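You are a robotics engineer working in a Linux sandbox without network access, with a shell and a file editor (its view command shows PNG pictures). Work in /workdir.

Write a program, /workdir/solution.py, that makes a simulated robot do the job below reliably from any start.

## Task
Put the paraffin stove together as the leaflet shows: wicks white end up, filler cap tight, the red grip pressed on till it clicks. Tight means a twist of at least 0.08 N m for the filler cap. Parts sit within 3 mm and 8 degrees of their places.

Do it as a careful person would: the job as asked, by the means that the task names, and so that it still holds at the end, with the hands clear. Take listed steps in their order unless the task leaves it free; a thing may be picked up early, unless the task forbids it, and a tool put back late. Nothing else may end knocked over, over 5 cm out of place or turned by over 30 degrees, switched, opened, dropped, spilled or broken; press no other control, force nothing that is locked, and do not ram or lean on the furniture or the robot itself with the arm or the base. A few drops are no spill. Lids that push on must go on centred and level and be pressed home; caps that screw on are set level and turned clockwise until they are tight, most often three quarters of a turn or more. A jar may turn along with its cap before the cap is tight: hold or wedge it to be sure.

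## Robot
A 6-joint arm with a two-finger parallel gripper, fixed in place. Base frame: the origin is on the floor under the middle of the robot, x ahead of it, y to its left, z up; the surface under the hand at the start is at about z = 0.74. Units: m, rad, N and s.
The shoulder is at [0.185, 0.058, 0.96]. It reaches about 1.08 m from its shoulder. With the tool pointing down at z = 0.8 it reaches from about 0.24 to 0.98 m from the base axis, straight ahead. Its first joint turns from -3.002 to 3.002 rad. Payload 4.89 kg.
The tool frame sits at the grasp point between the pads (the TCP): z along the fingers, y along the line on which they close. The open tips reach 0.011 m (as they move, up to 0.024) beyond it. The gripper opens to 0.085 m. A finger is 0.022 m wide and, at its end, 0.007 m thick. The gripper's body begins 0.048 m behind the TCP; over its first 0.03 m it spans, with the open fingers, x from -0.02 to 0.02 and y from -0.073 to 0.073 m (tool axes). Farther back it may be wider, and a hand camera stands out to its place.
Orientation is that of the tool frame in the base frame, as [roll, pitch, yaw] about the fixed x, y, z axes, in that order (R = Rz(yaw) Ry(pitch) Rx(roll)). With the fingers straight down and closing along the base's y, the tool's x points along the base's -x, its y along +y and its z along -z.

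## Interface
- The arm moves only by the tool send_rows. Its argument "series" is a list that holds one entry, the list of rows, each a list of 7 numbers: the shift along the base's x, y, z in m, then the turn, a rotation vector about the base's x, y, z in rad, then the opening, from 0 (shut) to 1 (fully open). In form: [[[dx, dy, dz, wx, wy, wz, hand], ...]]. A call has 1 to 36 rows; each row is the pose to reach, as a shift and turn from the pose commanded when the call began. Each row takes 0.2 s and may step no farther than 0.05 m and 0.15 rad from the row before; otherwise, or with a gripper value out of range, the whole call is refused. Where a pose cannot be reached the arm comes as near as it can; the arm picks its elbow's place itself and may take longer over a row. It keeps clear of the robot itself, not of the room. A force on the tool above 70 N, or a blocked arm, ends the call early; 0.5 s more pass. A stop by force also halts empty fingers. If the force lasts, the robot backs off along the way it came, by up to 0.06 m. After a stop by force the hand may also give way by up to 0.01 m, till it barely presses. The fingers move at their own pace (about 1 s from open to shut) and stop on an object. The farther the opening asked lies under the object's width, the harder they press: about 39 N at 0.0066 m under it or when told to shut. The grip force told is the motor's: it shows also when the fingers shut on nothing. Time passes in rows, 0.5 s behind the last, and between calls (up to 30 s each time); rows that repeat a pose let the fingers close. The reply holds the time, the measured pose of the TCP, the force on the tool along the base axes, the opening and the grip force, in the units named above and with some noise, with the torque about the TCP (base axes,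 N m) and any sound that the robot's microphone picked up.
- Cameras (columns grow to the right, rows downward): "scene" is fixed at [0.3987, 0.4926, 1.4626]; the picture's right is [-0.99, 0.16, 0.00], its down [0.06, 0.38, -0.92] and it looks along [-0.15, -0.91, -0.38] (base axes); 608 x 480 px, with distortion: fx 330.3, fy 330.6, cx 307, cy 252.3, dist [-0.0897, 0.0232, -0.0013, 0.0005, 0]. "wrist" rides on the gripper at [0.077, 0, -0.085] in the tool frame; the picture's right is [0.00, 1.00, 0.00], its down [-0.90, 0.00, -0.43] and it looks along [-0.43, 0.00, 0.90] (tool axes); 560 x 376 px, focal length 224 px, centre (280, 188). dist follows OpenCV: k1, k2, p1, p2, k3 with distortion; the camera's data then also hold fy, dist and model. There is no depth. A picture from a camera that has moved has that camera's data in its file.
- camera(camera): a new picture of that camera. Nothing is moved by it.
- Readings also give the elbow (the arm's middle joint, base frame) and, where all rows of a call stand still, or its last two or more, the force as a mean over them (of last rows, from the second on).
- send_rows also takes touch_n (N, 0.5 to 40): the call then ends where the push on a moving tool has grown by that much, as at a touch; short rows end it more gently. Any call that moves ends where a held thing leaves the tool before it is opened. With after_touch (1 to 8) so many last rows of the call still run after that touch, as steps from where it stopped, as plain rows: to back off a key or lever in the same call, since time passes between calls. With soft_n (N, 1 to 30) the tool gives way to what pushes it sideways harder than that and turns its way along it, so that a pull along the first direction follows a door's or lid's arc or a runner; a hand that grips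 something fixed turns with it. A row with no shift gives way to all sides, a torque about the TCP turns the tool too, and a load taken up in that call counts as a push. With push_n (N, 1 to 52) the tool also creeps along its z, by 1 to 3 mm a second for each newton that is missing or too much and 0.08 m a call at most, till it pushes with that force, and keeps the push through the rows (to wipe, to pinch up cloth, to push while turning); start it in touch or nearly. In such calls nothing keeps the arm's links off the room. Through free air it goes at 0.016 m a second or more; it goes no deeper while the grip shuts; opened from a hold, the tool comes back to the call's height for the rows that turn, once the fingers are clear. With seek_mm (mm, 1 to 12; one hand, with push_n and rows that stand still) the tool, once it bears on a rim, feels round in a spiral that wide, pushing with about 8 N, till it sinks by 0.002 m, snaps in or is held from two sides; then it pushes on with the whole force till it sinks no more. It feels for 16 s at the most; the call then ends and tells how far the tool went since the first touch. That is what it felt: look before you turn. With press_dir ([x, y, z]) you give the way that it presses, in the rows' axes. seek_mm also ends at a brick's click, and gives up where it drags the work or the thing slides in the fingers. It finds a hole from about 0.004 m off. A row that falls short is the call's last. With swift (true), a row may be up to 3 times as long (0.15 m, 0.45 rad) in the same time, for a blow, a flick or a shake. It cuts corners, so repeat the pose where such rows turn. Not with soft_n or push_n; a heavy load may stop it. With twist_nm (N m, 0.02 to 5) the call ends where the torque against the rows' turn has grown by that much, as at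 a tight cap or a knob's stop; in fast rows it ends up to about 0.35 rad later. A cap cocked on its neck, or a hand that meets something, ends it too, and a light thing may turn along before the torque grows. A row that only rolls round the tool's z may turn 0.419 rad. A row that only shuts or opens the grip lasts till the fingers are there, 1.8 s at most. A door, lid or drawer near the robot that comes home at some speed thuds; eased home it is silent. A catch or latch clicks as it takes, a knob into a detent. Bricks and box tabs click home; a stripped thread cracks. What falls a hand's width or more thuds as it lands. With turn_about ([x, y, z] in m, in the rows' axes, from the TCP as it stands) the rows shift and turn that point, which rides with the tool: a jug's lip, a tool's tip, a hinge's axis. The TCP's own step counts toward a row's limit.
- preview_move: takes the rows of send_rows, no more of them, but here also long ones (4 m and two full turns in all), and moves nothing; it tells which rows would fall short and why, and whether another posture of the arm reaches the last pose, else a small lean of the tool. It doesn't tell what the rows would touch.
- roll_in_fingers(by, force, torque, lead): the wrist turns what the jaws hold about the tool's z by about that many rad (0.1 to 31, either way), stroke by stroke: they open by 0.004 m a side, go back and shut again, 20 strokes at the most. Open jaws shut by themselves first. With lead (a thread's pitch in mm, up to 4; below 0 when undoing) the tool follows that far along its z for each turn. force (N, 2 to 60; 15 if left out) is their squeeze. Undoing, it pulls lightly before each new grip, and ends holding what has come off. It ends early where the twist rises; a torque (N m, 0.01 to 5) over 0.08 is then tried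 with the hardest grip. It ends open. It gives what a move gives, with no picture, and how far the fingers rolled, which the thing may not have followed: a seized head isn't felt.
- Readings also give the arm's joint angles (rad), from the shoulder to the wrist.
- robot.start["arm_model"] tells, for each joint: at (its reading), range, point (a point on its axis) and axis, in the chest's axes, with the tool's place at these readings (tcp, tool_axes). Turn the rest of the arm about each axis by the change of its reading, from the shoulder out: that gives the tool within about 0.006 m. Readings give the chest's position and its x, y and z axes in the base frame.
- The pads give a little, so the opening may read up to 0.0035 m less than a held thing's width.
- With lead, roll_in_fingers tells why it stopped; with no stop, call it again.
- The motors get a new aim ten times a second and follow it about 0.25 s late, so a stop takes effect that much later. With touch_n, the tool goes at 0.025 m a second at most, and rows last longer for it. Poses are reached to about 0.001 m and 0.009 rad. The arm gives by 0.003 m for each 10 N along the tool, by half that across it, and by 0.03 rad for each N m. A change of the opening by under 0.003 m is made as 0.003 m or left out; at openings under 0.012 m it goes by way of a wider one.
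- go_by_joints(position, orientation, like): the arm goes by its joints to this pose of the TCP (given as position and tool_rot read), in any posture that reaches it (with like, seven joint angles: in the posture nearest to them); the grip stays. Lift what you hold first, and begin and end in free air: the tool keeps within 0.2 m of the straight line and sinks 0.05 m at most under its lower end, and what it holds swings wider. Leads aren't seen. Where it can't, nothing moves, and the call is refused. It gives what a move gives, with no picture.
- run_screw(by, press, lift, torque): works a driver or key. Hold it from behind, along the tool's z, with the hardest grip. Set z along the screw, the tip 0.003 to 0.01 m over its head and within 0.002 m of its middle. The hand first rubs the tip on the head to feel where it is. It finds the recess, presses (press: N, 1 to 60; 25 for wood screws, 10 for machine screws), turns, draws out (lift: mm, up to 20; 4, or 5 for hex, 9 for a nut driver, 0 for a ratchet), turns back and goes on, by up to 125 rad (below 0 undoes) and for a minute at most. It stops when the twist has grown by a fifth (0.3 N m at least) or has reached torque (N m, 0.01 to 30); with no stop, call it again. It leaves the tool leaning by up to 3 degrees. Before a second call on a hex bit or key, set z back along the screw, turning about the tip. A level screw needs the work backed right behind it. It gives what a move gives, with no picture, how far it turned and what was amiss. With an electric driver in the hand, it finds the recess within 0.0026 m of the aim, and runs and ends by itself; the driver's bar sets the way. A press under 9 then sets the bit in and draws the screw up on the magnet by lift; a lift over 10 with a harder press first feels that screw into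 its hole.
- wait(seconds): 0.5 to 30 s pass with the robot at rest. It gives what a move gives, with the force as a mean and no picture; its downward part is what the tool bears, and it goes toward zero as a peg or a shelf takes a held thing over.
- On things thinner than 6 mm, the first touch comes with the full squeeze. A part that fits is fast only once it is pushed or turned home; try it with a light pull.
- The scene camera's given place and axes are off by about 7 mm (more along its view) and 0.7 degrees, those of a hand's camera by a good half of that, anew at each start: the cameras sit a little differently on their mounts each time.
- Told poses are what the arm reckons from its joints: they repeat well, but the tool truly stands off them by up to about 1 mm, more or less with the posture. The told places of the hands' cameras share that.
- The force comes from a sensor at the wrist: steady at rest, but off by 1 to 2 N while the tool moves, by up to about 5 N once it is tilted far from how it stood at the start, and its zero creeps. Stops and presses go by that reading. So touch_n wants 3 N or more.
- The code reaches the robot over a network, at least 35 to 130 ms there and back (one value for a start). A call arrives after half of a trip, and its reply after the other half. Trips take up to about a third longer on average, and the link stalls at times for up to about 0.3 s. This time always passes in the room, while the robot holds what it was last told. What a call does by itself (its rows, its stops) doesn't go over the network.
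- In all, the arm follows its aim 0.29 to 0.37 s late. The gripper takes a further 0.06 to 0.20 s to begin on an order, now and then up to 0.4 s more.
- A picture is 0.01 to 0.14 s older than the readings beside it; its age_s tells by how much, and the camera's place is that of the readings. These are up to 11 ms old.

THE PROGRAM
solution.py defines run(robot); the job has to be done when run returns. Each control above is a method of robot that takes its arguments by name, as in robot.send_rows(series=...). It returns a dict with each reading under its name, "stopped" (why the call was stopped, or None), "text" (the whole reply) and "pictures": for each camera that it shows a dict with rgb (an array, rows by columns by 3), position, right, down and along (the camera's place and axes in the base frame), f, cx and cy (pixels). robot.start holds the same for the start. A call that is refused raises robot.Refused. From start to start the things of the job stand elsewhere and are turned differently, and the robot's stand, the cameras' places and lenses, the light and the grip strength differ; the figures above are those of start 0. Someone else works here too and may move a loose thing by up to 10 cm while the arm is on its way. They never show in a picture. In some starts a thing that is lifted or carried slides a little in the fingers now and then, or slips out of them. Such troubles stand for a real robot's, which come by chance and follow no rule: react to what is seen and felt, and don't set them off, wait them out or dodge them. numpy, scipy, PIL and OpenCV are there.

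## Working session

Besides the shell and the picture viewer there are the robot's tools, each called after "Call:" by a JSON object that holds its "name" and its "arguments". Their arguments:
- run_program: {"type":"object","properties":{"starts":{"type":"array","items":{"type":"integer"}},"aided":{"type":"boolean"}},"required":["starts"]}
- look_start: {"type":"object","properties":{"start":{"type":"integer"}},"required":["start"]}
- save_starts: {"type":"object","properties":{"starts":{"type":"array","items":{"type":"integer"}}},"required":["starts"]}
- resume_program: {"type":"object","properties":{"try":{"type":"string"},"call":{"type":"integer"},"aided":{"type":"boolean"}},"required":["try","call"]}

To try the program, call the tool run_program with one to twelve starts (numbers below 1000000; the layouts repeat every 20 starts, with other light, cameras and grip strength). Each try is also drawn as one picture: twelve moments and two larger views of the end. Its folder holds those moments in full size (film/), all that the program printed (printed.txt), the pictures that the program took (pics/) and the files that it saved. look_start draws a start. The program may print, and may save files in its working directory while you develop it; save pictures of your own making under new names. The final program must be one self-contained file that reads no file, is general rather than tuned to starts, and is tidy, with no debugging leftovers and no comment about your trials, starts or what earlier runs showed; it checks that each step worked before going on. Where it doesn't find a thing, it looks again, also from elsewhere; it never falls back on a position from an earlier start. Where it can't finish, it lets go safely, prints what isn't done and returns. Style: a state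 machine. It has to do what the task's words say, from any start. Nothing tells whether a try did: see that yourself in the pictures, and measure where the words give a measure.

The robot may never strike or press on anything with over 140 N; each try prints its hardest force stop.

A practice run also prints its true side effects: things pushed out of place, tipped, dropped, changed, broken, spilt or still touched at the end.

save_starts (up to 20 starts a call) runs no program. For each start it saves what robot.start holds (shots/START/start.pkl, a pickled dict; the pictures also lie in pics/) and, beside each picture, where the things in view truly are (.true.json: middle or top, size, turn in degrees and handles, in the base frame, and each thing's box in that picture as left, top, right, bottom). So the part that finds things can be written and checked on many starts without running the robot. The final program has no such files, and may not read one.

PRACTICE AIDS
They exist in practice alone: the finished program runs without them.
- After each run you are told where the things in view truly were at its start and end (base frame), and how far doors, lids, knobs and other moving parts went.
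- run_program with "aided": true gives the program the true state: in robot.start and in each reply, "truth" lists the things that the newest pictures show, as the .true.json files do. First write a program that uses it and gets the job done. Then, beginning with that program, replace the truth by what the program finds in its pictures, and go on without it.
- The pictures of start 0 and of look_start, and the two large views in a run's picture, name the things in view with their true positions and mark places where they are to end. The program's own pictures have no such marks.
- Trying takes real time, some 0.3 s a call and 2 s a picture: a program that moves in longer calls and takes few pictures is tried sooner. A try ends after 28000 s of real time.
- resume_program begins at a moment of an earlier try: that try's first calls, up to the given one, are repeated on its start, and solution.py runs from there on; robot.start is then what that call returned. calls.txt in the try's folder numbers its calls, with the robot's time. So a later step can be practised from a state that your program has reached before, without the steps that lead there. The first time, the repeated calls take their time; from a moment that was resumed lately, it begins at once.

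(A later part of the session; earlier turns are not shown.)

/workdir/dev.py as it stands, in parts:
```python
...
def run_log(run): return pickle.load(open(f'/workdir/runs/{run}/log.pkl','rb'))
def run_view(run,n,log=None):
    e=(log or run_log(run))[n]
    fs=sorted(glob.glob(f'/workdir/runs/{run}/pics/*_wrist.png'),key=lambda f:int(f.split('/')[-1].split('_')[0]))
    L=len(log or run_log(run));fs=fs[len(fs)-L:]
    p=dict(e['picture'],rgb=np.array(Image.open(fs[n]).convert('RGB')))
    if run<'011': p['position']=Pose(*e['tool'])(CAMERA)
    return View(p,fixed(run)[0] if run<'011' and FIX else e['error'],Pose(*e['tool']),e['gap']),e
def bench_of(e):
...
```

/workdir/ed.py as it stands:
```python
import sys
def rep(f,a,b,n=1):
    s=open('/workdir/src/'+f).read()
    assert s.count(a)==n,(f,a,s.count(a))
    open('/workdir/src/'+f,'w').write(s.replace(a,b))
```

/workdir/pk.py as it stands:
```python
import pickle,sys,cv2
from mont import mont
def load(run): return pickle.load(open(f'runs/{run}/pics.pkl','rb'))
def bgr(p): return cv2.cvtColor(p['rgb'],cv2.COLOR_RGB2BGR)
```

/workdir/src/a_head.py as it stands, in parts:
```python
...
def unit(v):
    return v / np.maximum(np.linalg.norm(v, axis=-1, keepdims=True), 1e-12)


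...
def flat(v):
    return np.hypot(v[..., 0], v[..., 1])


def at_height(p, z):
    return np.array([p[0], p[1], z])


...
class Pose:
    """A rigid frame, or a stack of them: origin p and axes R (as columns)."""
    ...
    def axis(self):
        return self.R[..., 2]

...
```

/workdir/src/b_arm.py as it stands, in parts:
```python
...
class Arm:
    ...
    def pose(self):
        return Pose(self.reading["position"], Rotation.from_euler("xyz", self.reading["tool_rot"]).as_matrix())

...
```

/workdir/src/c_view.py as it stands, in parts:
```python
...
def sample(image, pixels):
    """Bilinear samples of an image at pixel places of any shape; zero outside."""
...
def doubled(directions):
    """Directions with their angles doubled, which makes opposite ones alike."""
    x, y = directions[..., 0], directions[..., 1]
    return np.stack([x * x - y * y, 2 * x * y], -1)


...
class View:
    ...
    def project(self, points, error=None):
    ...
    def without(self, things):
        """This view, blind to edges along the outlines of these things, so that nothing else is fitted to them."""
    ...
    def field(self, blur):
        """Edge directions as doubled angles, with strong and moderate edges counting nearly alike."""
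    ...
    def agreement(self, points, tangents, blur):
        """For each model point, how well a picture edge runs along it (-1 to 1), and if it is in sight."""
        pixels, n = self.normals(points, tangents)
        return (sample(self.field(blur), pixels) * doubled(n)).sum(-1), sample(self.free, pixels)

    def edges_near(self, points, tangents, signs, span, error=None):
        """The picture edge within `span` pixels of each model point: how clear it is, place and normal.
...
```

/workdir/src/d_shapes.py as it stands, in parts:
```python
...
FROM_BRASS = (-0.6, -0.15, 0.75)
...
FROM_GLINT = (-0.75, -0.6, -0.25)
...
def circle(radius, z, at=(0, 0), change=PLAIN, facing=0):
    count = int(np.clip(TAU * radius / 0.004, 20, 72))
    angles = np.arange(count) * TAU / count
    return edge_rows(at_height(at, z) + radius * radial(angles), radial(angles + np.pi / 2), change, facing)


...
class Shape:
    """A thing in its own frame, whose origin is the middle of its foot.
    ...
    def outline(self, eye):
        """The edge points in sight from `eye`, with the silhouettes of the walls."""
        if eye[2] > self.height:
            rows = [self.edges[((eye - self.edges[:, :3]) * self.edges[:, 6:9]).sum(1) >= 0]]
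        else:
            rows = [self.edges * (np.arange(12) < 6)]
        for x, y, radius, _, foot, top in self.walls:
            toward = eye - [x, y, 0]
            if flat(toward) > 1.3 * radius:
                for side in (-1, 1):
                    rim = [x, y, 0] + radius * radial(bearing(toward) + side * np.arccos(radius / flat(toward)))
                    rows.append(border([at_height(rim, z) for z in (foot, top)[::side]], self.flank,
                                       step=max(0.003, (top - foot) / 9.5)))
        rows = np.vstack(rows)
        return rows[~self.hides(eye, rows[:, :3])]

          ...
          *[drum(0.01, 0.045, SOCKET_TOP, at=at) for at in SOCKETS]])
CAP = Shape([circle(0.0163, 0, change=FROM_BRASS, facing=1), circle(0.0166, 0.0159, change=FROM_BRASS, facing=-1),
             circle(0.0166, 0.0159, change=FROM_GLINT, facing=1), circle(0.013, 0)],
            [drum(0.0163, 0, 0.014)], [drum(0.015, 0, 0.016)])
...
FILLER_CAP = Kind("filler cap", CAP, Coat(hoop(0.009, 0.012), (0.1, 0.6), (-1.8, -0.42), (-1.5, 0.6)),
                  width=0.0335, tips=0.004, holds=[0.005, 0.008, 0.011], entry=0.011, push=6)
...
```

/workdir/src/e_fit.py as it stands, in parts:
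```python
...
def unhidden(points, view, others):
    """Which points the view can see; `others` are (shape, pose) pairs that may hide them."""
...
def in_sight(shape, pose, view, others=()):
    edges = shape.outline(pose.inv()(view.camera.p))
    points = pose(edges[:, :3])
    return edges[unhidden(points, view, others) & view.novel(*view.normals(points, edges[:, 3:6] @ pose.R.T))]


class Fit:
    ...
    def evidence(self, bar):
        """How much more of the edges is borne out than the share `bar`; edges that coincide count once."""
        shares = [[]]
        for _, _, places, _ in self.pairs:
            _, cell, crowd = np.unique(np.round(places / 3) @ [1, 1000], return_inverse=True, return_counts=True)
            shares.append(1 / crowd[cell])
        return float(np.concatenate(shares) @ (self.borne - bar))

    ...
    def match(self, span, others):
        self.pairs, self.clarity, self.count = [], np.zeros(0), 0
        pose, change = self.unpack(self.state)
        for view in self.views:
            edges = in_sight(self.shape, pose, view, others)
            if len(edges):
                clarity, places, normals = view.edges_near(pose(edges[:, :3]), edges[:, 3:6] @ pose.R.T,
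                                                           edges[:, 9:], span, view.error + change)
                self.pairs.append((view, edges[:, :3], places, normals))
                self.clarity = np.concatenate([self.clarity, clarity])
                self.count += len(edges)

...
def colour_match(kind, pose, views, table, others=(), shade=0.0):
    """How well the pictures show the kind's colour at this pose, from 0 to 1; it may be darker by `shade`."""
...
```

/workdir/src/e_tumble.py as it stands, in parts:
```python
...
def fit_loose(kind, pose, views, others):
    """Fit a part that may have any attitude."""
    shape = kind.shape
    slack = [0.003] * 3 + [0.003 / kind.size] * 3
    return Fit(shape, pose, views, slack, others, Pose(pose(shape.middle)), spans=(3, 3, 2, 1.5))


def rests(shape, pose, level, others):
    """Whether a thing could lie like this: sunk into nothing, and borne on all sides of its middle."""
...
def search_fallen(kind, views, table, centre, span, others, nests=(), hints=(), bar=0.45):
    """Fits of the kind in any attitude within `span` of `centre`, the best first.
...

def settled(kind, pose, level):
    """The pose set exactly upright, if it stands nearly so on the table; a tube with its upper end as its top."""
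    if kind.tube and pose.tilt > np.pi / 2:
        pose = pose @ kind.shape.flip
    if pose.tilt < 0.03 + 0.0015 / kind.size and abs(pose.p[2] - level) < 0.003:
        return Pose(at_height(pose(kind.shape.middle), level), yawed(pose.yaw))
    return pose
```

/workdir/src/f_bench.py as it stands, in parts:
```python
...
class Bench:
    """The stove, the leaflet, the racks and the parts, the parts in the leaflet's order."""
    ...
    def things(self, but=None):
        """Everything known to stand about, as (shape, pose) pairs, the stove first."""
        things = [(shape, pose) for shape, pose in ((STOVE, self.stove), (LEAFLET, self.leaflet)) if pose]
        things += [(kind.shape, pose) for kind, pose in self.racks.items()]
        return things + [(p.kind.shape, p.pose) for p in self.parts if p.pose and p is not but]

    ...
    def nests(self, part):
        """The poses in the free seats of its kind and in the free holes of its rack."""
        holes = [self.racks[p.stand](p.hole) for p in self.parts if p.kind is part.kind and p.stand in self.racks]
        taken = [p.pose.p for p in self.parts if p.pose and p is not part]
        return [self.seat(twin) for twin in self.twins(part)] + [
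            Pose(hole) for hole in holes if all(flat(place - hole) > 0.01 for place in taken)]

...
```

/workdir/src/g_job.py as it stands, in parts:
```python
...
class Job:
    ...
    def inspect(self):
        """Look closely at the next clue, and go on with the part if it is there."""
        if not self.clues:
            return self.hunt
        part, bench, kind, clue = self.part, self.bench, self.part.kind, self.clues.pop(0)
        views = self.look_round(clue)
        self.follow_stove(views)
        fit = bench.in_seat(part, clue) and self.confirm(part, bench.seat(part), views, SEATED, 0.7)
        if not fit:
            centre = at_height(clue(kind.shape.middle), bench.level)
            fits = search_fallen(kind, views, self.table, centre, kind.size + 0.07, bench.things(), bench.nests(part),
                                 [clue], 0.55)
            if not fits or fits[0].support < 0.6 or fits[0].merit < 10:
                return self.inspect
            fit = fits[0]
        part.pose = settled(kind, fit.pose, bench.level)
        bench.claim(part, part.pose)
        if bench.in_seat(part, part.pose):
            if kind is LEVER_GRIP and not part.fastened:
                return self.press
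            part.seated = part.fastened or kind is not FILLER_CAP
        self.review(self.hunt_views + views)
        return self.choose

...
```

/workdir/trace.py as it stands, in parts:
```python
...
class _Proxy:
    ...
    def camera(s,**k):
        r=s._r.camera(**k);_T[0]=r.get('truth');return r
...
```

```bash
cd /workdir; cat dev.py trace.py; time python3 t43.py "e['i']<2"
```

```text
import glob,pickle,json,time
for f in sorted(glob.glob('/workdir/src/[a-z]_*.py')): exec(compile(open(f).read(),f,'exec'))
from pk import *
from scipy.optimize import least_squares
np.set_printoptions(precision=4,suppress=True,linewidth=200)
TB=yawed(-np.pi/4)
def overlay(view,items,scale=3,box=None,mask=False,gain=1.0,others=()):
    im=cv2.resize(np.clip(view.picture['rgb'][...,::-1]*float(gain),0,255).astype(np.uint8),None,fx=scale,fy=scale,interpolation=cv2.INTER_CUBIC)
    allp=[]
    if mask:
        m=cv2.resize(view.free,None,fx=scale,fy=scale,interpolation=cv2.INTER_NEAREST)<.5
        im[m]=im[m]*.8+np.array([40,0,40])
    for sh,po in items:
        e=in_sight(sh,po,view,others)
        px=view.project(po(e[:,:3]));allp.append(view.project(po(sh.edges[:,:3])))
        for q in px: cv2.circle(im,tuple(np.round(((q+.5)*scale-.5)*4).astype(int).tolist()),4,(255,0,255),-1,cv2.LINE_AA,2)
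    if box:
        a=np.vstack(allp);c=((a.min(0)+a.max(0))/2+.5)*scale
        im=cv2.getRectSubPix(im,(box,box),(float(round(c[0]))+.5,float(round(c[1]))+.5))
    return im
def views_of(run,err=np.zeros(6)):
    out=[]
    for p in load(run):
        if 'tool' in p: t=Pose(*p['tool']);g=p['gap']
        else:
            t=told_pose(p)@MOUNT1.inv();g=p.get('gap',0.085)
        out.append(View(p,err,t,g))
    return out
_st=pickle.load(open('/workdir/shots/1/start.pkl','rb'))
MOUNT1=Pose(_st['position'],Rotation.from_euler('xyz',_st['tool_rot']).as_matrix()).inv()@told_pose(_st['pictures']['wrist'])
def truth(s):
    T={}
    for c in ('scene','wrist'):
        for t in json.load(open(f'/workdir/shots/{s}/pics/000_{c}.true.json'))['things']:
            T.setdefault(t['name'],{})[tuple(t['centre'])]=t
    return {k:list(v.values()) for k,v in T.items()}
def stove_truth(s):
    W=np.mean([t['centre'] for t in truth(s)['stove wick']],0)
    return Pose(at_height(W+TB@[.14,-.25,0],.74),yawed(.75*np.pi))
CAL1=np.array([-0.0034,0.005,-0.0007,0.0065,0.0041,-0.0019])
def measure(name,obs,make,x0,shape=None,spans=(2,1.5,1.2,1.0),sig=None):
    """obs: list of (view,pose); make(x)->edges"""
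    x=np.array(x0,float);sig=np.ones(len(x))*.01 if sig is None else np.array(sig)
    for span in spans:
        pairs=[];n=0
        for v,po in obs:
            e=make(x);keep=v.sees(po(e[:,:3]))&(((po.inv()(v.camera.p)-e[:,:3])*e[:,6:9]).sum(1)>=0)
            if shape is not None: keep&=~shape.hides(po.inv()(v.camera.p),e[:,:3],-.0012)
            if not keep.any(): continue
            ok,pl,no=v.edges_near(po(e[:,:3]),e[:,3:6]@po.R.T,e[:,9:],span)
            pairs.append((v,po,(ok>.3)&keep,pl,no));n+=keep.sum()
        def res(y):
            e=make(y);return np.concatenate([((v.project(po(e[:,:3]))-pl)*no).sum(1)[ok] for v,po,ok,pl,no in pairs]+[(y-x0)/sig])
        r=least_squares(res,x,loss='cauchy',f_scale=.4,x_scale=.001,diff_step=None);x=r.x
    print(f'{name:14s}',np.round(x*1000,2),'med %.2f'%np.median(abs(r.fun)),'sup %.2f'%((abs(r.fun)<.6).sum()/n),n)
    return x
def circ(r,z,at=(0,0),change=PLAIN,n=48,facing=0):
    a=np.arange(n)*TAU/n
    return edge_rows(at_height(at,z)+r*radial(a),radial(a+np.pi/2),change,facing)
def dsc(r,z0,z1,at=(0,0),change=PLAIN,n=48): return np.vstack([circ(r,z0,at,change,n,1),circ(r,z1,at,change,n,-1)])
def seg(a,b,change=PLAIN,n=12,facing=0):
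    a=np.array(a,float);b=np.array(b,float);s=(np.arange(n)+.5)[:,None]/n
    return edge_rows(a+(b-a)*s,np.tile(unit(b-a),(n,1)),change,facing)
def blk(x0,x1,y,z0,z1,change=PLAIN,n=12):
    c=[(x1,y),(x0,y),(x0,-y),(x1,-y),(x1,y)]
    return np.vstack([seg((*c[i],z),(*c[i+1],z),change,n,f) for i in range(4) for z,f in ((z0,1),(z1,-1))])
def calibrated(s):
    V=views_of(f'007_start{s}');S=stove_truth(s)
    f=Fit(STOVE,S,V,[.01,.01,0,0,0,.03],play=[.005]*3+[.008]*3,spans=(10,8,6,4,3,2,1.5,1.5))
    for v in V: v.correct(f.change)
    return V,f
from PIL import Image
def run_log(run): return pickle.load(open(f'/workdir/runs/{run}/log.pkl','rb'))
def run_view(run,n,log=None):
    e=(log or run_log(run))[n]
    fs=sorted(glob.glob(f'/workdir/runs/{run}/pics/*_wrist.png'),key=lambda f:int(f.split('/')[-1].split('_')[0]))
    L=len(log or run_log(run));fs=fs[len(fs)-L:]
    p=dict(e['picture'],rgb=np.array(Image.open(fs[n]).convert('RGB')))
    if run<'011': p['position']=Pose(*e['tool'])(CAMERA)
    return View(p,fixed(run)[0] if run<'011' and FIX else e['error'],Pose(*e['tool']),e['gap']),e
def bench_of(e):
    b=Bench();b.stove=Pose(*e['stove'])
    for k in (WICK_STAND,POST_STAND):
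        if k.name in e['racks']: b.racks[k]=Pose(*e['racks'][k.name])
    for p,q in zip(b.parts,e['poses']): p.pose=q and Pose(*q)
    for p,q in zip(b.parts,e.get('seated',())): p.seated=q
    if e.get('leaflet'): b.leaflet=Pose(*e['leaflet'])
    return b

FIX=False
def fixed(run): return pickle.load(open('/workdir/fix.pkl','rb'))[run]


# ---- development trace
import pickle as _pk, traceback as _tb
_LOG=[];_N=[0]
def _pp(p): return None if p is None else (p.p.copy(),p.R.copy())
def _mm(v): return '['+' '.join('%.1f'%(1000*x) for x in v)+']'
def _say(*a):
    open('trace.txt','a').write(' '.join(map(str,a))+'\n')
_look0=Job.look
def _look(self):
    v=_look0(self);v.n=_N[0];_N[0]+=1
    b=self.bench
    _LOG.append(dict(n=v.n,state=self._st,tool=_pp(v.tool),gap=v.gap,error=self.error.copy(),table=self.table,hold=_pp(self.hold),part=b.parts.index(self.part) if self.part else None,
        stove=_pp(b.stove),leaflet=_pp(b.leaflet),racks={k.name:_pp(p) for k,p in b.racks.items()},poses=[_pp(p.pose) for p in b.parts],seated=[p.seated for p in b.parts],t=self.arm.reading['time_s'],
        picture={k:x for k,x in v.picture.items() if k!='rgb'}))
    _LOG[-1]['truth']=_T[0]
    if _T[0] and self.hold: _say('     TRUE-held',_truth(self.part.kind,self.arm.pose@self.hold))
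    _pk.dump(_LOG,open('log.pkl','wb'))
    _say('   pic',v.n);return v
Job.look=_look
_fit0=Fit.__init__;_Q=[0]
def _fit(self,shape,pose,views,*a,**k):
    _fit0(self,shape,pose,views,*a,**k)
    if not _Q[0]:
        nm=([n for n,x in globals().items() if x is shape]+['ASSEMBLY'])[0]
        _say('     fit',nm,'sup %.2f'%self.support,self.count,_mm((self.state*self.scale)[:6]),_mm(self.change) if self.change.any() else '')
Fit.__init__=_fit
def _quiet(f,tell):
    def g(*a,**k):
        _Q[0]+=1
        try: r=f(*a,**k)
        finally: _Q[0]-=1
        if not _Q[0]: tell(r,*a)
        return r
    return g
search=_quiet(search,lambda f,kind,*a:_say('     search',kind.name,f and ('sup %.2f'%f.support,_mm(f.pose.p),'%.0f'%np.degrees(f.pose.yaw))))
search_fallen=_quiet(search_fallen,lambda F,kind,*a:_say('     FALLEN',' ; '.join('s%.2f m%.0f c%.2f t%.0f %s %s'%(f.support,f.merit,f.colour,np.degrees(f.pose.tilt),_mm(f.pose(kind.shape.middle)),_truth(kind,f.pose,5)) for f in F[:3])))
fit_held=_quiet(fit_held,lambda f,kind,pose,view,*a:_say('     held sup %.2f'%f.support,f.count,'moved',_mm((f.pose.p-pose.p)@view.tool.R),'tilt %.3f'%f.pose.tilt,_truth(kind,f.pose)))
fit_camera=_quiet(fit_camera,lambda r,*a:_say('     camera sup %.2f'%r[0].support,_mm(r[1])))
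colour_match=_quiet(colour_match,lambda c,*a:_say('     colour %.2f'%c))
Job.review=_quiet(Job.review,lambda *a:0)
Planner.place_for=_quiet(Planner.place_for,lambda q,s,part,plan,*a:_say('     PLACE',_mm(q.p),'tilt %.0f slant %.0f'%(np.degrees(q.tilt),180-np.degrees((q@plan.grasp).tilt))))
Planner.picking=_quiet(Planner.picking,lambda p,*a:_say('     PLAN',p and 'cost %.1f %s %s slant %.0f lean %.0f tcp %s'%(p.cost,'usual' if p.family.usual else 'rescue','direct' if p.direct else 'aside',180-np.degrees((p.pose@p.grasp).tilt),180-np.degrees(p.grasp.tilt),_mm(p.grasp.p))))
_ms0=Bench.move_stove
def _ms(self,pose): _say('     STOVE MOVED',_mm(pose.p-self.stove.p),'%.3f'%(pose.yaw-self.stove.yaw));_ms0(self,pose)
Bench.move_stove=_ms
_note0=Arm.note
def _note(self,r):
    _note0(self,r)
    ex=[l for l in r['text'].splitlines() if l.split(':')[0].strip() not in ('time_s','position','tool_rot','contact_force','moment','finger_gap','grasp_force','joint angles','elbow','chest position','chest axes','mean force') and not l.startswith('joints allow')]
    _say('      t%.1f'%r['time_s'],_mm(self.pose.p),'F',np.round(self.force,1).tolist(),'gap %.1f'%(1000*r['finger_gap']),' | '.join(('TOUCH' if 'as much as was asked' in e else e[:160]) for e in ex))
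Arm.note=_note
def _wrap(name):
    f=getattr(Job,name)
    def g(self,*a):
        self._st=name;p=self.part
        _say('%s %s'%(name,'' if p is None else '%s#%d'%(p.kind.name,self.bench.parts.index(p))))
        try: r=f(self,*a)
        except Exception as e:
            _say('  !!',repr(e) if isinstance(e,Trouble) else _tb.format_exc());raise
        if self.hold and self.target and name in('aim','insert'): _say('   above seat %.1f'%(1000*self.above_seat()),'off',_mm((self.arm.pose(self.hold.p)-self.target.p)[:2]),'tilt %.3f'%(self.arm.pose@self.hold).tilt)
        return r
    g.__name__=name;setattr(Job,name,g)
for _n in ('find_stove calibrate survey find_part hunt inspect approach take lift carry set_aside aim insert tighten release press check recover finish give_up report nudge clear_way').split():
    if hasattr(Job,_n): _wrap(_n)

_T=[None]
class _Proxy:
    def __init__(s,r): s._r=r
    def __getattr__(s,k): return getattr(s._r,k)
    def camera(s,**k):
        r=s._r.camera(**k);_T[0]=r.get('truth');return r
def _truth(kind,pose,back=1):
    T=[t for e in _LOG[-back:] if e['truth'] for t in (e['truth']['things'] if isinstance(e['truth'],dict) else e['truth'])]
    w=kind.name.split();mid=pose(kind.shape.middle)
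    T=[t for t in T if w[-1] in t['name'] and 'centre' in t and (w[-1]!='sleeve' or w[0] in t['name'])]
    if not T: return ''
    t=min(T,key=lambda t:np.linalg.norm(t['centre']-mid))
    return '(true %s t%s)'%(_mm(t['centre']-mid),t.get('tilt'))
_run0=run
def run(robot): _run0(_Proxy(robot))
0 52#1 tNone W [d-1 t2 s0.85 m50] C [d-1 t0 s0.91 m60]
7 53#1 tNone W [d-1 t1 s0.90 m70] C [d-1 t0 s0.96 m70]
14 54#0 tNone C [d-1 t1 s0.83 m39]
15 54#0 tNone W [d-1 t178 s0.91 m109] C [d-1 t178 s0.78 m55]
21 55#0 tNone W [d-1 t175 s0.81 m72] C [d-1 t2 s0.80 m40]
28 56#0 tNone C [d-1 t2 s0.87 m50]
29 56#0 tNone C [d-1 t2 s0.87 m48]
30 56#0 tNone W [d-1 t176 s0.79 m65] C [d-1 t2 s0.83 m46]
31 56#0 tNone C [d-1 t2 s0.88 m51]
32 56#0 tNone C [d-1 t2 s0.84 m45]
33 56#0 tNone C [d-1 t2 s0.85 m48]
34 56#0 tNone C [d-1 t1 s0.85 m49]
35 56#0 tNone C [d-1 t2 s0.86 m49]
36 56#0 tNone C [d-1 t2 s0.84 m47]
37 56#1 tNone C [d-1 t0 s0.93 m47]
44 57#1 tNone W [d-1 t106 s0.80 m26] C [d-1 t100 s0.75 m20]
45 58#1 tNone W [d-1 t90 s0.84 m56] C [d-1 t91 s0.86 m65]
51 59#1 tNone W [d-1 t2 s0.88 m63] C [d-1 t0 s0.80 m39]
52 59#1 tNone C [d-1 t1 s0.87 m49]
60 60#0 tNone W [d-1 t0 s0.77 m103] C [d-1 t0 s0.69 m43]
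63 61#0 tNone W [d-1 t177 s0.79 m73] C [d-1 t1 s0.85 m50]
72 62#1 tNone W
75 63#0 tNone W [d-1 t133 s0.81 m41] C [d-1 t50 s0.79 m34]
81 64#0 tNone W [d-1 t177 s0.86 m90] C [d-1 t177 s0.83 m64]
88 65#1 tNone W [d-1 t1 s0.93 m71] C [d-1 t0 s0.98 m63]
94 66#0 t180 W [d1 t179 s0.86 m83] C [d1 t177 s0.79 m62]
100 67#1 tNone W [d-1 t1 s0.95 m77] C [d-1 t0 s0.97 m68]
real	2m39.317s
user	5m5.409s
sys	0m2.404s
```

```bash
cd /workdir; grep -nE 'FALLEN|PLAN|PLACE|!!|^[a-z]|pic ' runs/013_start66/trace.txt | sed -n 1,110p | cut -c1-220; cat cr.py mv.py
```

```text
1:find_stove 
3:   pic 0
5:calibrate 
7:   pic 1
10:   pic 2
12:   pic 3
17:   pic 4
19:   pic 5
21:survey 
32:approach filler cap#0
33:     PLAN cost 0.6 usual direct slant 0 lean 0 tcp [0.0 0.0 27.1]
35:   pic 6
38:take filler cap#0
42:lift filler cap#0
44:carry filler cap#0
47:  !! Trouble('INDUCED DROP')
48:recover filler cap#0
50:inspect filler cap#0
51:hunt filler cap#0
54:   pic 7
56:   pic 8
58:   pic 9
60:   pic 10
63:   pic 11
66:     FALLEN s0.87 m87 c0.92 t178 [514.4 -410.3 747.9] (true [0.6 -0.7 0.1] t180)
67:inspect filler cap#0
69:   pic 12
71:   pic 13
73:   pic 14
75:   pic 15
78:     FALLEN s0.79 m62 c1.00 t177 [514.4 -410.9 748.0] (true [0.6 -0.1 -0.0] t180)
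79:approach filler cap#0
80:     PLAN cost 23.3 rescue aside slant 43 lean 140 tcp [7.2 0.0 -11.3]
82:take filler cap#0
86:lift filler cap#0
88:set_aside filler cap#0
89:     PLACE [399.1 -519.8 755.2] tilt 90 slant 50
95:inspect filler cap#0
97:   pic 16
99:   pic 17
101:   pic 18
103:   pic 19
106:     FALLEN s0.80 m43 c1.00 t92 [398.0 -511.5 755.7] (true [0.0 -0.5 1.3] t88)
107:approach filler cap#0
108:     PLAN cost 17.4 rescue aside slant 52 lean 40 tcp [-7.2 0.0 27.3]
110:take filler cap#0
114:lift filler cap#0
116:set_aside filler cap#0
117:     PLACE [498.1 -412.9 738.9] tilt 0 slant 40
123:inspect filler cap#0
125:   pic 20
127:   pic 21
129:   pic 22
131:   pic 23
134:     FALLEN s0.79 m62 c1.00 t177 [498.5 -412.8 747.9] (true [0.5 -0.2 0.1] t180)
135:approach filler cap#0
136:     PLAN cost 23.3 rescue aside slant 43 lean 140 tcp [7.2 0.0 -11.3]
138:take filler cap#0
142:lift filler cap#0
144:set_aside filler cap#0
145:     PLACE [399.1 -519.8 755.2] tilt 90 slant 50
151:inspect filler cap#0
153:   pic 24
155:   pic 25
157:   pic 26
159:   pic 27
162:     FALLEN s0.82 m50 c1.00 t92 [398.4 -511.5 755.5] (true [0.6 -0.5 1.5] t88)
163:approach filler cap#0
164:     PLAN cost 17.4 rescue aside slant 52 lean 40 tcp [-7.2 0.0 27.3]
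166:take filler cap#0
170:lift filler cap#0
172:set_aside filler cap#0
173:     PLACE [498.1 -412.9 738.9] tilt 0 slant 40
179:inspect filler cap#0
181:   pic 28
183:   pic 29
185:   pic 30
187:   pic 31
190:     FALLEN s0.79 m58 c1.00 t177 [498.6 -413.1 747.9] (true [-99.6 -98.9 9.1] t88)
191:approach filler cap#0
192:     PLAN cost 23.3 rescue aside slant 42 lean 140 tcp [7.2 0.0 -11.3]
194:take filler cap#0
198:lift filler cap#0
200:set_aside filler cap#0
201:     PLACE [399.1 -519.8 755.2] tilt 90 slant 50
207:inspect filler cap#0
209:   pic 32
211:   pic 33
213:   pic 34
215:   pic 35
218:     FALLEN s0.82 m54 c1.00 t92 [398.5 -511.5 755.7] (true [0.5 -0.5 1.3] t88)
219:approach filler cap#0
220:     PLAN cost 17.4 rescue aside slant 52 lean 40 tcp [-7.2 0.0 27.3]
222:take filler cap#0
226:lift filler cap#0
228:set_aside filler cap#0
229:     PLACE [498.1 -412.9 738.9] tilt 0 slant 40
235:inspect filler cap#0
237:   pic 36
239:   pic 37
241:   pic 38
243:   pic 39
246:     FALLEN s0.76 m56 c1.00 t177 [498.2 -412.3 748.6] (true [0.8 -0.7 -0.6] t180)
247:approach filler cap#0
248:     PLAN cost 23.3 rescue aside slant 42 lean 140 tcp [7.2 0.0 -8.3]
250:take filler cap#0
254:lift filler cap#0
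256:set_aside filler cap#0
257:     PLACE [399.1 -519.8 755.2] tilt 90 slant 50
263:inspect filler cap#0
import sys
from dev import *
# crops round a place: run:n,n,n:x,y,z ...
rows=[]
for a in sys.argv[1:]:
    run,ns,p=a.split(':');L=run_log(run);p=np.array(eval(p))/1000;ims=[]
    for n in eval(ns+','):
        v,e=run_view(run,n,L);c=v.project(p);r=int(0.032*224/np.linalg.norm(p-v.camera.p))
        im=cv2.resize(cv2.getRectSubPix(v.picture['rgb'][...,::-1].copy(),(2*r,2*r),tuple(map(float,c))),(280,280),interpolation=cv2.INTER_CUBIC)
        cv2.putText(im,str(n),(5,15),0,.5,(0,255,255),1);ims.append(im)
    rows.append(np.hstack(ims))
cv2.imwrite('v/a.png',np.vstack(rows))
import sys
from dev import *
run=sys.argv[1];ns=[int(a) for a in sys.argv[2].split(',')];sc=float(sys.argv[3]) if len(sys.argv)>3 else 1
L=run_log(run);ims=[]
for n in ns:
    v,e=run_view(run,n,L)
    im=cv2.resize(v.picture['rgb'][...,::-1],None,fx=sc,fy=sc,interpolation=cv2.INTER_CUBIC).copy()
    cv2.putText(im,f"{n} {e['state']}",(5,15),0,.5,(0,255,255),1);ims.append(im)
c=2 if sc>1 or len(ims)<5 else 3
while len(ims)%c: ims.append(ims[0]*0)
cv2.imwrite('v/a.png',np.vstack([np.hstack(ims[i:i+c]) for i in range(0,len(ims),c)]))
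```

```bash
cd /workdir; python3 cr.py 013_start66:16,17,18,19:398,-511.5,756 013_start66:12,13,14,15:514.4,-410.9,748 013_start66:24,25,26,27:398,-511.5,756
```

```text
(no output)
```

View /workdir/v/a.png

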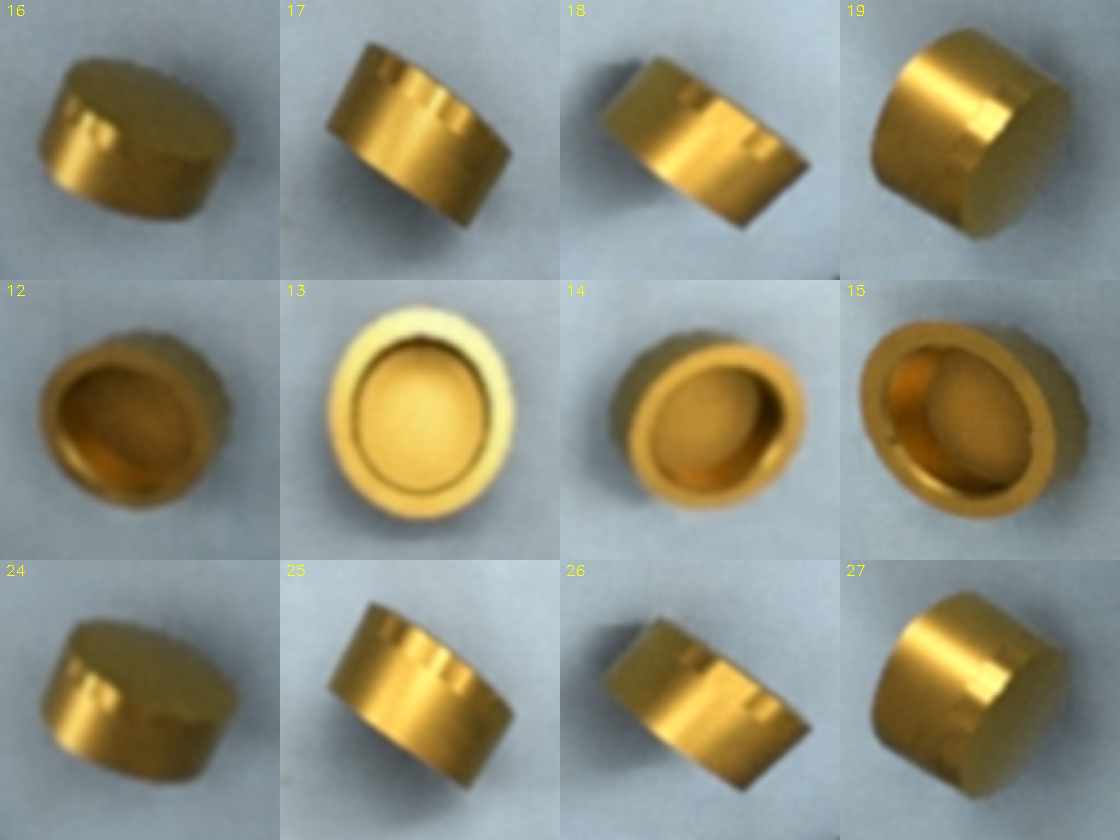

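```bash
cd /workdir; cat > t44.py <<'E'
exec(open('/workdir/eps.py').read().split("if __name__")[0])
import re
for run,ns,K in [('013_start66',range(16,20),FILLER_CAP),('013_start66',range(24,28),FILLER_CAP),('013_start66',range(12,16),FILLER_CAP)]+[(e['run'],e['close'],Bench().parts[e['i']].kind) for e in pickle.load(open('eps.pkl','rb')) if e['i']<2 and e['close']]:
    L=run_log(run);e=L[ns[0]];b=bench_of(e);part=b.parts[e['part']];part.pose=None
    nxt=L[ns[-1]+1];q=nxt['poses'][e['part']]
    if q is None: continue
    q=Pose(*q);V=[run_view(run,n,L)[0] for n in ns];o=b.things();B=[v.without(o) for v in V]
    s='%s %d %s'%(run,ns[0],K.name)
    for p in (q,q@K.shape.flip):
        f=fit_loose(K,p,B,o);s+='  t%.0f s%.2f e%.0f n%d'%(np.degrees(f.pose.tilt),f.support,f.evidence(.55),f.count)
    print(s)
E
python3 t44.py > o44a.txt; python3 - <<'E'
from ed import rep
rep('d_shapes.py','''        if eye[2] > self.height:
            rows = [self.edges[((eye - self.edges[:, :3]) * self.edges[:, 6:9]).sum(1) >= 0]]
        else:
            rows = [self.edges * (np.arange(12) < 6)]
''','''        rows = [self.edges[(((eye - self.edges[:, :3]) * self.edges[:, 6:9]).sum(1) >= 0) | (eye[2] < self.height)]]
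''')
rep('e_fit.py','''                clarity, places, normals = view.edges_near(pose(edges[:, :3]), edges[:, 3:6] @ pose.R.T,
                                                           edges[:, 9:], span, view.error + change)''','''                clarity, places, normals = view.edges_near(pose(edges[:, :3]), edges[:, 3:6] @ pose.R.T,
                                                           edges[:, 9:] * (pose.tilt < 0.6), span, view.error + change)''')
E
python3 t44.py > o44b.txt; paste o44a.txt <(cut -d' ' -f5- o44b.txt)
```

```text
013_start66 16 filler cap  t0 s0.00 e-50 n106  t179 s0.00 e-75 n193	 t0 s0.00 e-50 n106  t179 s0.00 e-75 n193
013_start66 24 filler cap  t0 s0.00 e-53 n107  t180 s0.00 e-75 n190	 t0 s0.00 e-53 n107  t180 s0.00 e-75 n190
013_start66 12 filler cap  t90 s0.00 e-64 n124  t93 s0.01 e-87 n215	 t89 s0.01 e-62 n124  t93 s0.01 e-87 n215
012_start52 16 red grip  t0 s0.90 e56 n205  t179 s0.67 e25 n307	 t0 s0.90 e56 n205  t179 s0.67 e25 n307
012_start53 16 red grip  t0 s0.93 e65 n205  t179 s0.64 e18 n305	 t0 s0.93 e65 n205  t179 s0.64 e18 n305
012_start54 7 filler cap  t0 s0.82 e39 n149  t178 s0.78 e32 n254	 t0 s0.82 e39 n149  t178 s0.78 e32 n254
012_start54 17 filler cap  t179 s0.03 e-84 n212  t0 s0.00 e-62 n121	 t179 s0.03 e-84 n212  t0 s0.00 e-62 n121
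012_start55 12 filler cap  t3 s0.79 e39 n173  t175 s0.60 e3 n324	 t3 s0.79 e39 n173  t175 s0.60 e3 n324
013_start56 7 filler cap  t2 s0.91 e57 n189  t178 s0.72 e27 n330	 t2 s0.91 e57 n189  t178 s0.72 e27 n330
013_start56 12 filler cap  t1 s0.88 e51 n186  t177 s0.72 e23 n328	 t1 s0.88 e51 n186  t177 s0.72 e23 n328
013_start56 22 filler cap  t2 s0.84 e47 n185  t178 s0.72 e29 n328	 t2 s0.84 e47 n185  t178 s0.72 e29 n328
013_start56 27 filler cap  t1 s0.86 e49 n188  t178 s0.71 e24 n330	 t1 s0.86 e49 n188  t178 s0.71 e24 n330
013_start56 32 filler cap  t2 s0.81 e42 n187  t177 s0.69 e19 n326	 t2 s0.81 e42 n187  t177 s0.69 e19 n326
013_start56 37 filler cap  t2 s0.84 e47 n187  t178 s0.75 e33 n330	 t2 s0.84 e47 n187  t178 s0.75 e33 n330
013_start56 42 filler cap  t2 s0.86 e48 n187  t178 s0.70 e20 n328	 t2 s0.86 e48 n187  t178 s0.70 e20 n328
013_start56 47 filler cap  t2 s0.86 e50 n188  t177 s0.72 e28 n328	 t2 s0.86 e50 n188  t177 s0.72 e28 n328
013_start57 15 red grip  t100 s0.77 e18 n212  t78 s0.70 e16 n113	 t100 s0.77 e18 n212  t81 s0.57 e7 n149
013_start58 15 red grip  t91 s0.85 e61 n333  t89 s0.59 e4 n258	 t91 s0.85 e61 n333  t90 s0.59 e2 n257
013_start59 15 red grip  t0 s0.75 e35 n183  t179 s0.60 e4 n296	 t0 s0.75 e35 n183  t179 s0.60 e4 n296
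013_start59 20 red grip  t1 s0.85 e44 n199  t179 s0.61 e4 n295	 t1 s0.85 e44 n199  t179 s0.61 e4 n295
013_start60 12 filler cap  t1 s0.66 e19 n180  t179 s0.57 e-7 n299	 t1 s0.66 e19 n180  t179 s0.57 e-7 n299
013_start61 12 filler cap  t1 s0.83 e47 n184  t178 s0.70 e22 n324	 t1 s0.83 e47 n184  t178 s0.70 e22 n324
013_start63 12 filler cap  t0 s0.00 e-23 n48  t180 s0.00 e-33 n83	 t0 s0.00 e-23 n48  t180 s0.00 e-33 n83
013_start64 12 filler cap  t179 s0.01 e-63 n162  t0 s0.00 e-45 n95	 t179 s0.01 e-63 n162  t0 s0.00 e-45 n95
013_start65 15 red grip  t0 s0.96 e61 n178  t179 s0.70 e27 n287	 t0 s0.96 e61 n178  t179 s0.70 e27 n287
013_start66 12 filler cap  t90 s0.00 e-64 n124  t93 s0.01 e-87 n215	 t89 s0.01 e-62 n124  t93 s0.01 e-87 n215
013_start67 15 red grip  t0 s0.96 e67 n186  t180 s0.72 e26 n302	 t0 s0.96 e67 n186  t180 s0.72 e26 n302
```

```bash
cd /workdir; cat > t44.py <<'E'
exec(open('/workdir/eps.py').read().split("if __name__")[0])
import re
for run in ('013_start66','013_start64','013_start63','012_start54'):
    L=run_log(run);K=FILLER_CAP;n=0;c=0
    while n<len(L) and c<5:
        if L[n]['state']!='inspect' or L[n]['part']!=0: n+=1;continue
        ns=range(n,n+4);n+=4;c+=1
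        e=L[ns[0]];b=bench_of(e);part=b.parts[0];clue=part.pose;part.pose=None
        V=[run_view(run,k,L)[0] for k in ns];o=b.things();B=[v.without(o) for v in V]
        F=search_fallen(K,V,e['table'],at_height(clue(K.shape.middle),b.level),K.size+.07,o,b.nests(part),[clue],.55)
        if not F: print(run,n,'none');continue
        q=F[0].pose;s='%s %d clue t%.0f  agree %.2f'%(run,ns[0],np.degrees(clue.tilt),clue.axis@q.axis)
        for p in (q,q@K.shape.flip):
            f=fit_loose(K,p,B,o);s+='  t%.0f s%.2f e%.0f n%d'%(np.degrees(f.pose.tilt),f.support,f.evidence(.55),f.count)
        print(s,flush=True)
E
python3 t44.py
```

```text
013_start66 12 clue t178  agree 1.00  t177 s0.78 e57 n324  t1 s0.74 e29 n168
013_start66 16 clue t90  agree 1.00  t88 s0.80 e44 n263  t92 s0.75 e37 n337
013_start66 20 clue t0  agree -1.00  t178 s0.81 e61 n318  t1 s0.73 e26 n171
013_start66 24 clue t90  agree 1.00  t88 s0.83 e47 n264  t92 s0.81 e43 n322
013_start66 28 clue t0  agree -1.00  t178 s0.81 e59 n314  t1 s0.73 e25 n169
013_start64 12 clue t178  agree 1.00  t178 s0.81 e63 n326  t3 s0.76 e34 n183
013_start64 16 clue t180  agree 1.00  t177 s0.83 e67 n314  t1 s0.87 e49 n167
013_start64 20 clue t90  agree 1.00  t90 s0.81 e44 n232  t91 s0.76 e43 n305
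013_start64 24 clue t0  agree -1.00  t178 s0.73 e43 n308  t2 s0.83 e46 n168
013_start64 28 clue t90  agree 1.00  t91 s0.81 e58 n304  t89 s0.86 e61 n233
013_start63 12 clue t133  agree -1.00  t49 s0.90 e49 n153  t133 s0.74 e33 n268
013_start63 16 clue t0  agree 1.00  t0 s0.86 e57 n183  t179 s0.68 e13 n326
012_start54 7 clue t0  agree 1.00  t0 s0.79 e35 n147  t178 s0.78 e33 n252
012_start54 17 clue t179  agree 1.00  t178 s0.75 e47 n305  t2 s0.70 e26 n171
012_start54 21 clue t180  agree 1.00  t177 s0.75 e57 n324  t1 s0.79 e37 n169
012_start54 25 clue t90  agree 1.00  t90 s0.86 e59 n262  t91 s0.78 e43 n261
012_start54 29 clue t0  agree 1.00  t0 s0.85 e48 n167  t178 s0.65 e15 n320
```

```bash
cd /workdir; cat > t45.py <<'E'
exec(open('/workdir/eps.py').read().split("if __name__")[0])
import re
R=[]
for run in ('013_start66','013_start64','013_start63','012_start54'):
    L=run_log(run);K=FILLER_CAP;n=0;c=0
    while n<len(L) and c<5:
        if L[n]['state']!='inspect' or L[n]['part']!=0: n+=1;continue
        ns=range(n,n+4);n+=4;c+=1
        e=L[ns[0]];b=bench_of(e);part=b.parts[0];clue=part.pose;part.pose=None
        V=[run_view(run,k,L)[0] for k in ns];o=b.things();B=[v.without(o) for v in V]
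        F=search_fallen(K,V,e['table'],at_height(clue(K.shape.middle),b.level),K.size+.07,o,b.nests(part),[clue],.55)
        if not F: print(run,n,'none');continue
        q=F[0].pose;s='%s %d'%(run,ns[0])
        for p in (q,q@K.shape.flip):
            f=fit_loose(K,p,B,o);s+=' | t%3.0f '%np.degrees(f.pose.tilt)
            A=[];Bo=[];S=[]
            for v in B:
                ed=in_sight(K.shape,f.pose,v,o);a,_=v.agreement(f.pose(ed[:,:3]),ed[:,3:6]@f.pose.R.T,0);A+=list(a);Bo+=list(abs(flat(ed[:,:3])-.013)<1e-4)
                cl,pl,no=v.edges_near(f.pose(ed[:,:3]),ed[:,3:6]@f.pose.R.T,ed[:,9:]*0,1.5);S+=list((sample(v.field(0),pl)*doubled(no)).sum(-1))
            A,Bo,S=np.array(A),np.array(Bo),np.array(S)
            s+='bore n%3d a%.2f S%.2f b%.2f rest n%3d a%.2f S%.2f'%(Bo.sum(),A[Bo].mean() if Bo.any() else 0,S[Bo].mean() if Bo.any() else 0,f.borne[Bo].mean() if Bo.any() and len(Bo)==len(f.borne) else -1,(~Bo).sum(),A[~Bo].mean(),S[~Bo].mean())
        print(s,flush=True)
E
python3 t45.py
```

```text
013_start66 12 | t177 bore n 80 a0.58 S0.64 b0.78 rest n244 a0.70 S0.80 | t  1 bore n  0 a0.00 S0.00 b-1.00 rest n169 a0.77 S0.80
013_start66 16 | t 88 bore n 26 a0.54 S0.70 b0.62 rest n237 a0.58 S0.64 | t 92 bore n 66 a0.37 S0.50 b-1.00 rest n261 a0.59 S0.65
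013_start66 20 | t178 bore n 80 a0.58 S0.67 b-1.00 rest n236 a0.71 S0.81 | t  1 bore n  0 a0.00 S0.00 b-1.00 rest n169 a0.77 S0.79
013_start66 24 | t 88 bore n 25 a0.59 S0.74 b0.64 rest n239 a0.62 S0.67 | t 92 bore n 67 a0.38 S0.50 b0.44 rest n255 a0.61 S0.63
013_start66 28 | t178 bore n 80 a0.59 S0.65 b-1.00 rest n236 a0.71 S0.80 | t  1 bore n  0 a0.00 S0.00 b-1.00 rest n167 a0.78 S0.82
013_start64 12 | t178 bore n 80 a0.62 S0.73 b-1.00 rest n236 a0.65 S0.76 | t  3 bore n  0 a0.00 S0.00 b-1.00 rest n183 a0.69 S0.77
013_start64 16 | t177 bore n 80 a0.56 S0.67 b0.85 rest n234 a0.71 S0.78 | t  1 bore n  0 a0.00 S0.00 b-1.00 rest n167 a0.78 S0.79
013_start64 20 | t 90 bore n 20 a0.68 S0.74 b0.85 rest n212 a0.60 S0.65 | t 91 bore n 63 a0.19 S0.25 b0.42 rest n242 a0.62 S0.66
013_start64 24 | t178 bore n 80 a0.57 S0.67 b0.86 rest n228 a0.64 S0.77 | t  2 bore n  0 a0.00 S0.00 b-1.00 rest n168 a0.74 S0.78
013_start64 28 | t 91 bore n 61 a0.45 S0.53 b0.67 rest n243 a0.61 S0.66 | t 89 bore n 20 a0.61 S0.61 b0.70 rest n213 a0.60 S0.63
013_start63 12 | t 49 bore n  0 a0.00 S0.00 b-1.00 rest n153 a0.65 S0.66 | t133 bore n 66 a0.04 S0.16 b0.32 rest n202 a0.65 S0.66
013_start63 16 | t  0 bore n  0 a0.00 S0.00 b-1.00 rest n183 a0.61 S0.70 | t179 bore n 80 a-0.14 S-0.10 b0.33 rest n246 a0.59 S0.69
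012_start54 7 | t  0 bore n  0 a0.00 S0.00 b-1.00 rest n147 a0.65 S0.70 | t178 bore n 56 a-0.09 S-0.03 b0.30 rest n196 a0.68 S0.72
012_start54 17 | t178 bore n 80 a0.62 S0.70 b-1.00 rest n229 a0.60 S0.75 | t  2 bore n  0 a0.00 S0.00 b-1.00 rest n172 a0.68 S0.77
012_start54 21 | t177 bore n 80 a0.54 S0.66 b0.85 rest n244 a0.61 S0.72 | t  1 bore n  0 a0.00 S0.00 b-1.00 rest n169 a0.68 S0.75
012_start54 25 | t 90 bore n 40 a0.64 S0.67 b0.82 rest n222 a0.62 S0.65 | t 91 bore n 42 a0.08 S0.17 b0.18 rest n219 a0.66 S0.69
012_start54 29 | t  0 bore n  0 a0.00 S0.00 b-1.00 rest n167 a0.66 S0.72 | t178 bore n 80 a-0.10 S-0.06 b-1.00 rest n238 a0.60 S0.70
```

```bash
cd /workdir; python3 - <<'E'
from ed import rep
rep('d_shapes.py','''CAP = Shape([circle(0.0163, 0, change=FROM_BRASS, facing=1), circle(0.0166, 0.0159, change=FROM_BRASS, facing=-1),
             circle(0.0166, 0.0159, change=FROM_GLINT, facing=1), circle(0.013, 0)],''','''CAP_BORE = circle(0.013, 0)
CAP = Shape([circle(0.0163, 0, change=FROM_BRASS, facing=1), circle(0.0166, 0.0159, change=FROM_BRASS, facing=-1),
             circle(0.0166, 0.0159, change=FROM_GLINT, facing=1), CAP_BORE],''')
rep('e_tumble.py','''def settled(kind, pose, level):''','''def bore_shown(pose, views, others):
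    """How clearly the pictures show the bore of a cap at this pose; below zero where they should and don't."""
    points, score = pose(CAP_BORE[:, :3]), 0.0
    for view in views:
        if unit(pose.p - view.camera.p) @ pose.axis > 0.2:
            fit, _ = view.agreement(points, CAP_BORE[:, 3:6] @ pose.R.T, 0)
            score += (fit - 0.3)[unhidden(points, view, others)].sum()
    return score


def settled(kind, pose, level):''')
E
sed -i 's/^            A=\[\];Bo=.*/            s+="%.1f"%bore_shown(f.pose,V,o);continue/' t45.py; python3 t45.py
```

```text
013_start66 12 | t177 22.7 | t  1 0.0
013_start66 16 | t 88 0.0 | t 92 -5.7
013_start66 20 | t178 22.4 | t  1 0.0
013_start66 24 | t 88 0.0 | t 92 -5.4
013_start66 28 | t178 23.0 | t  1 0.0
013_start64 12 | t178 25.5 | t  3 0.0
013_start64 16 | t177 20.8 | t  1 0.0
013_start64 20 | t 90 0.0 | t 91 -7.5
013_start64 24 | t178 21.5 | t  2 0.0
013_start64 28 | t 91 9.1 | t 89 0.0
013_start63 12 | t 49 0.0 | t133 -14.9
013_start63 16 | t  0 0.0 | t179 -35.3
012_start54 7 | t  0 0.0 | t178 -21.7
012_start54 17 | t178 25.6 | t  2 0.0
012_start54 21 | t177 19.6 | t  1 0.0
012_start54 25 | t 90 0.0 | t 91 -9.3
012_start54 29 | t  0 0.0 | t178 -32.1
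```

```bash
cd /workdir; python3 - <<'E'
from ed import rep
rep('g_job.py','''        part.pose = settled(kind, fit.pose, bench.level)
''','''        ends = [fit.pose, fit.pose @ kind.shape.flip] if kind is FILLER_CAP else [fit.pose]
        part.pose = settled(kind, max(ends, key=lambda pose: bore_shown(pose, views, bench.things())), bench.level)
''')
E
python3 - <<'E'
import pickle
E=pickle.load(open('/workdir/eps.pkl','rb'))
for k in (9,43,70,86,99,13): print(k,E[k])
E
```

```text
9 {'run': '012_start53', 'i': 4, 'wide': [42, 43, 44, 45, 46], 'close': [47, 48, 49, 50], 'true': array([ 0.617, -0.431,  0.745]), 'tilt': 90, 'n': 42}
43 {'run': '013_start56', 'i': 16, 'wide': [205, 206, 207, 208, 209], 'close': [210, 211, 212, 213], 'true': array([ 0.71 , -0.246,  0.748]), 'tilt': 89, 'n': 205}
70 {'run': '013_start61', 'i': 15, 'wide': [134, 135, 136, 137, 138], 'close': [139, 140, 141, 142], 'true': array([ 0.754, -0.149,  0.77 ]), 'tilt': 109, 'n': 134}
86 {'run': '013_start64', 'i': 16, 'wide': [133, 134, 135, 136, 137], 'close': [138, 139, 140, 141], 'true': array([ 0.555, -0.174,  0.748]), 'tilt': 89, 'n': 133}
99 {'run': '013_start66', 'i': 14, 'wide': [135, 136, 137, 138, 139], 'close': [140, 141, 142, 143], 'true': array([ 0.878, -0.264,  0.748]), 'tilt': 89, 'n': 135}
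13 {'run': '012_start53', 'i': 15, 'wide': None, 'close': [157, 158, 159, 160], 'true': array([ 0.62 , -0.449,  0.871]), 'tilt': 3, 'n': 157}
```

```bash
cd /workdir; python3 cr.py 012_start53:42,43,44,45,46:617,-431,745 012_start53:47,48,49,50,50:617,-431,745; cp v/a.png v/b.png
cat > t46.py <<'E'
exec(open('/workdir/eps.py').read().split("if __name__")[0])
E=pickle.load(open('eps.pkl','rb'));rows=[]
for k in eval(sys.argv[1]):
    ep=E[k];run=ep['run'];L=run_log(run)
    e=L[ep['close'][0]];b=bench_of(e);part=b.parts[ep['i']];K=part.kind;clue=part.pose;part.pose=None
    V=[run_view(run,n,L)[0] for n in ep['close']];o=b.things();B=[v.without(o) for v in V]
    f=fit_loose(K,clue,B,o);print(k,f.support,f.evidence(.55),colour_match(K,f.pose,V,e['table'],o,.3),rests(K.shape,f.pose,b.level,o))
    ims=[];i=0
    for (v,pts,pl,no) in f.pairs:
        im=cv2.resize(v.picture['rgb'][...,::-1].copy(),None,fx=2,fy=2,interpolation=cv2.INTER_CUBIC);px=v.project(f.pose(pts))
        for q,ok in zip(px,f.borne[i:i+len(px)]): cv2.circle(im,tuple(np.round((q+.5)*2).astype(int).tolist()),1,(0,255,0) if ok>.5 else (0,0,255),-1)
        i+=len(px);c=(px.min(0)+px.max(0))+1
        ims.append(cv2.getRectSubPix(im,(360,360),(float(round(c[0]))+.5,float(round(c[1]))+.5)))
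    rows.append(np.hstack(ims))
cv2.imwrite('v/a.png',np.vstack(rows))
E
python3 t46.py 43,70,86
```

```text
43 0.40733202575165756 -17.801358826884393 0.9999112248458899 True
70 0.6799252600260526 14.075916062561738 0.9998615707178456 True
86 0.7722292464141473 39.43452475752917 0.9208398300734132 True
```

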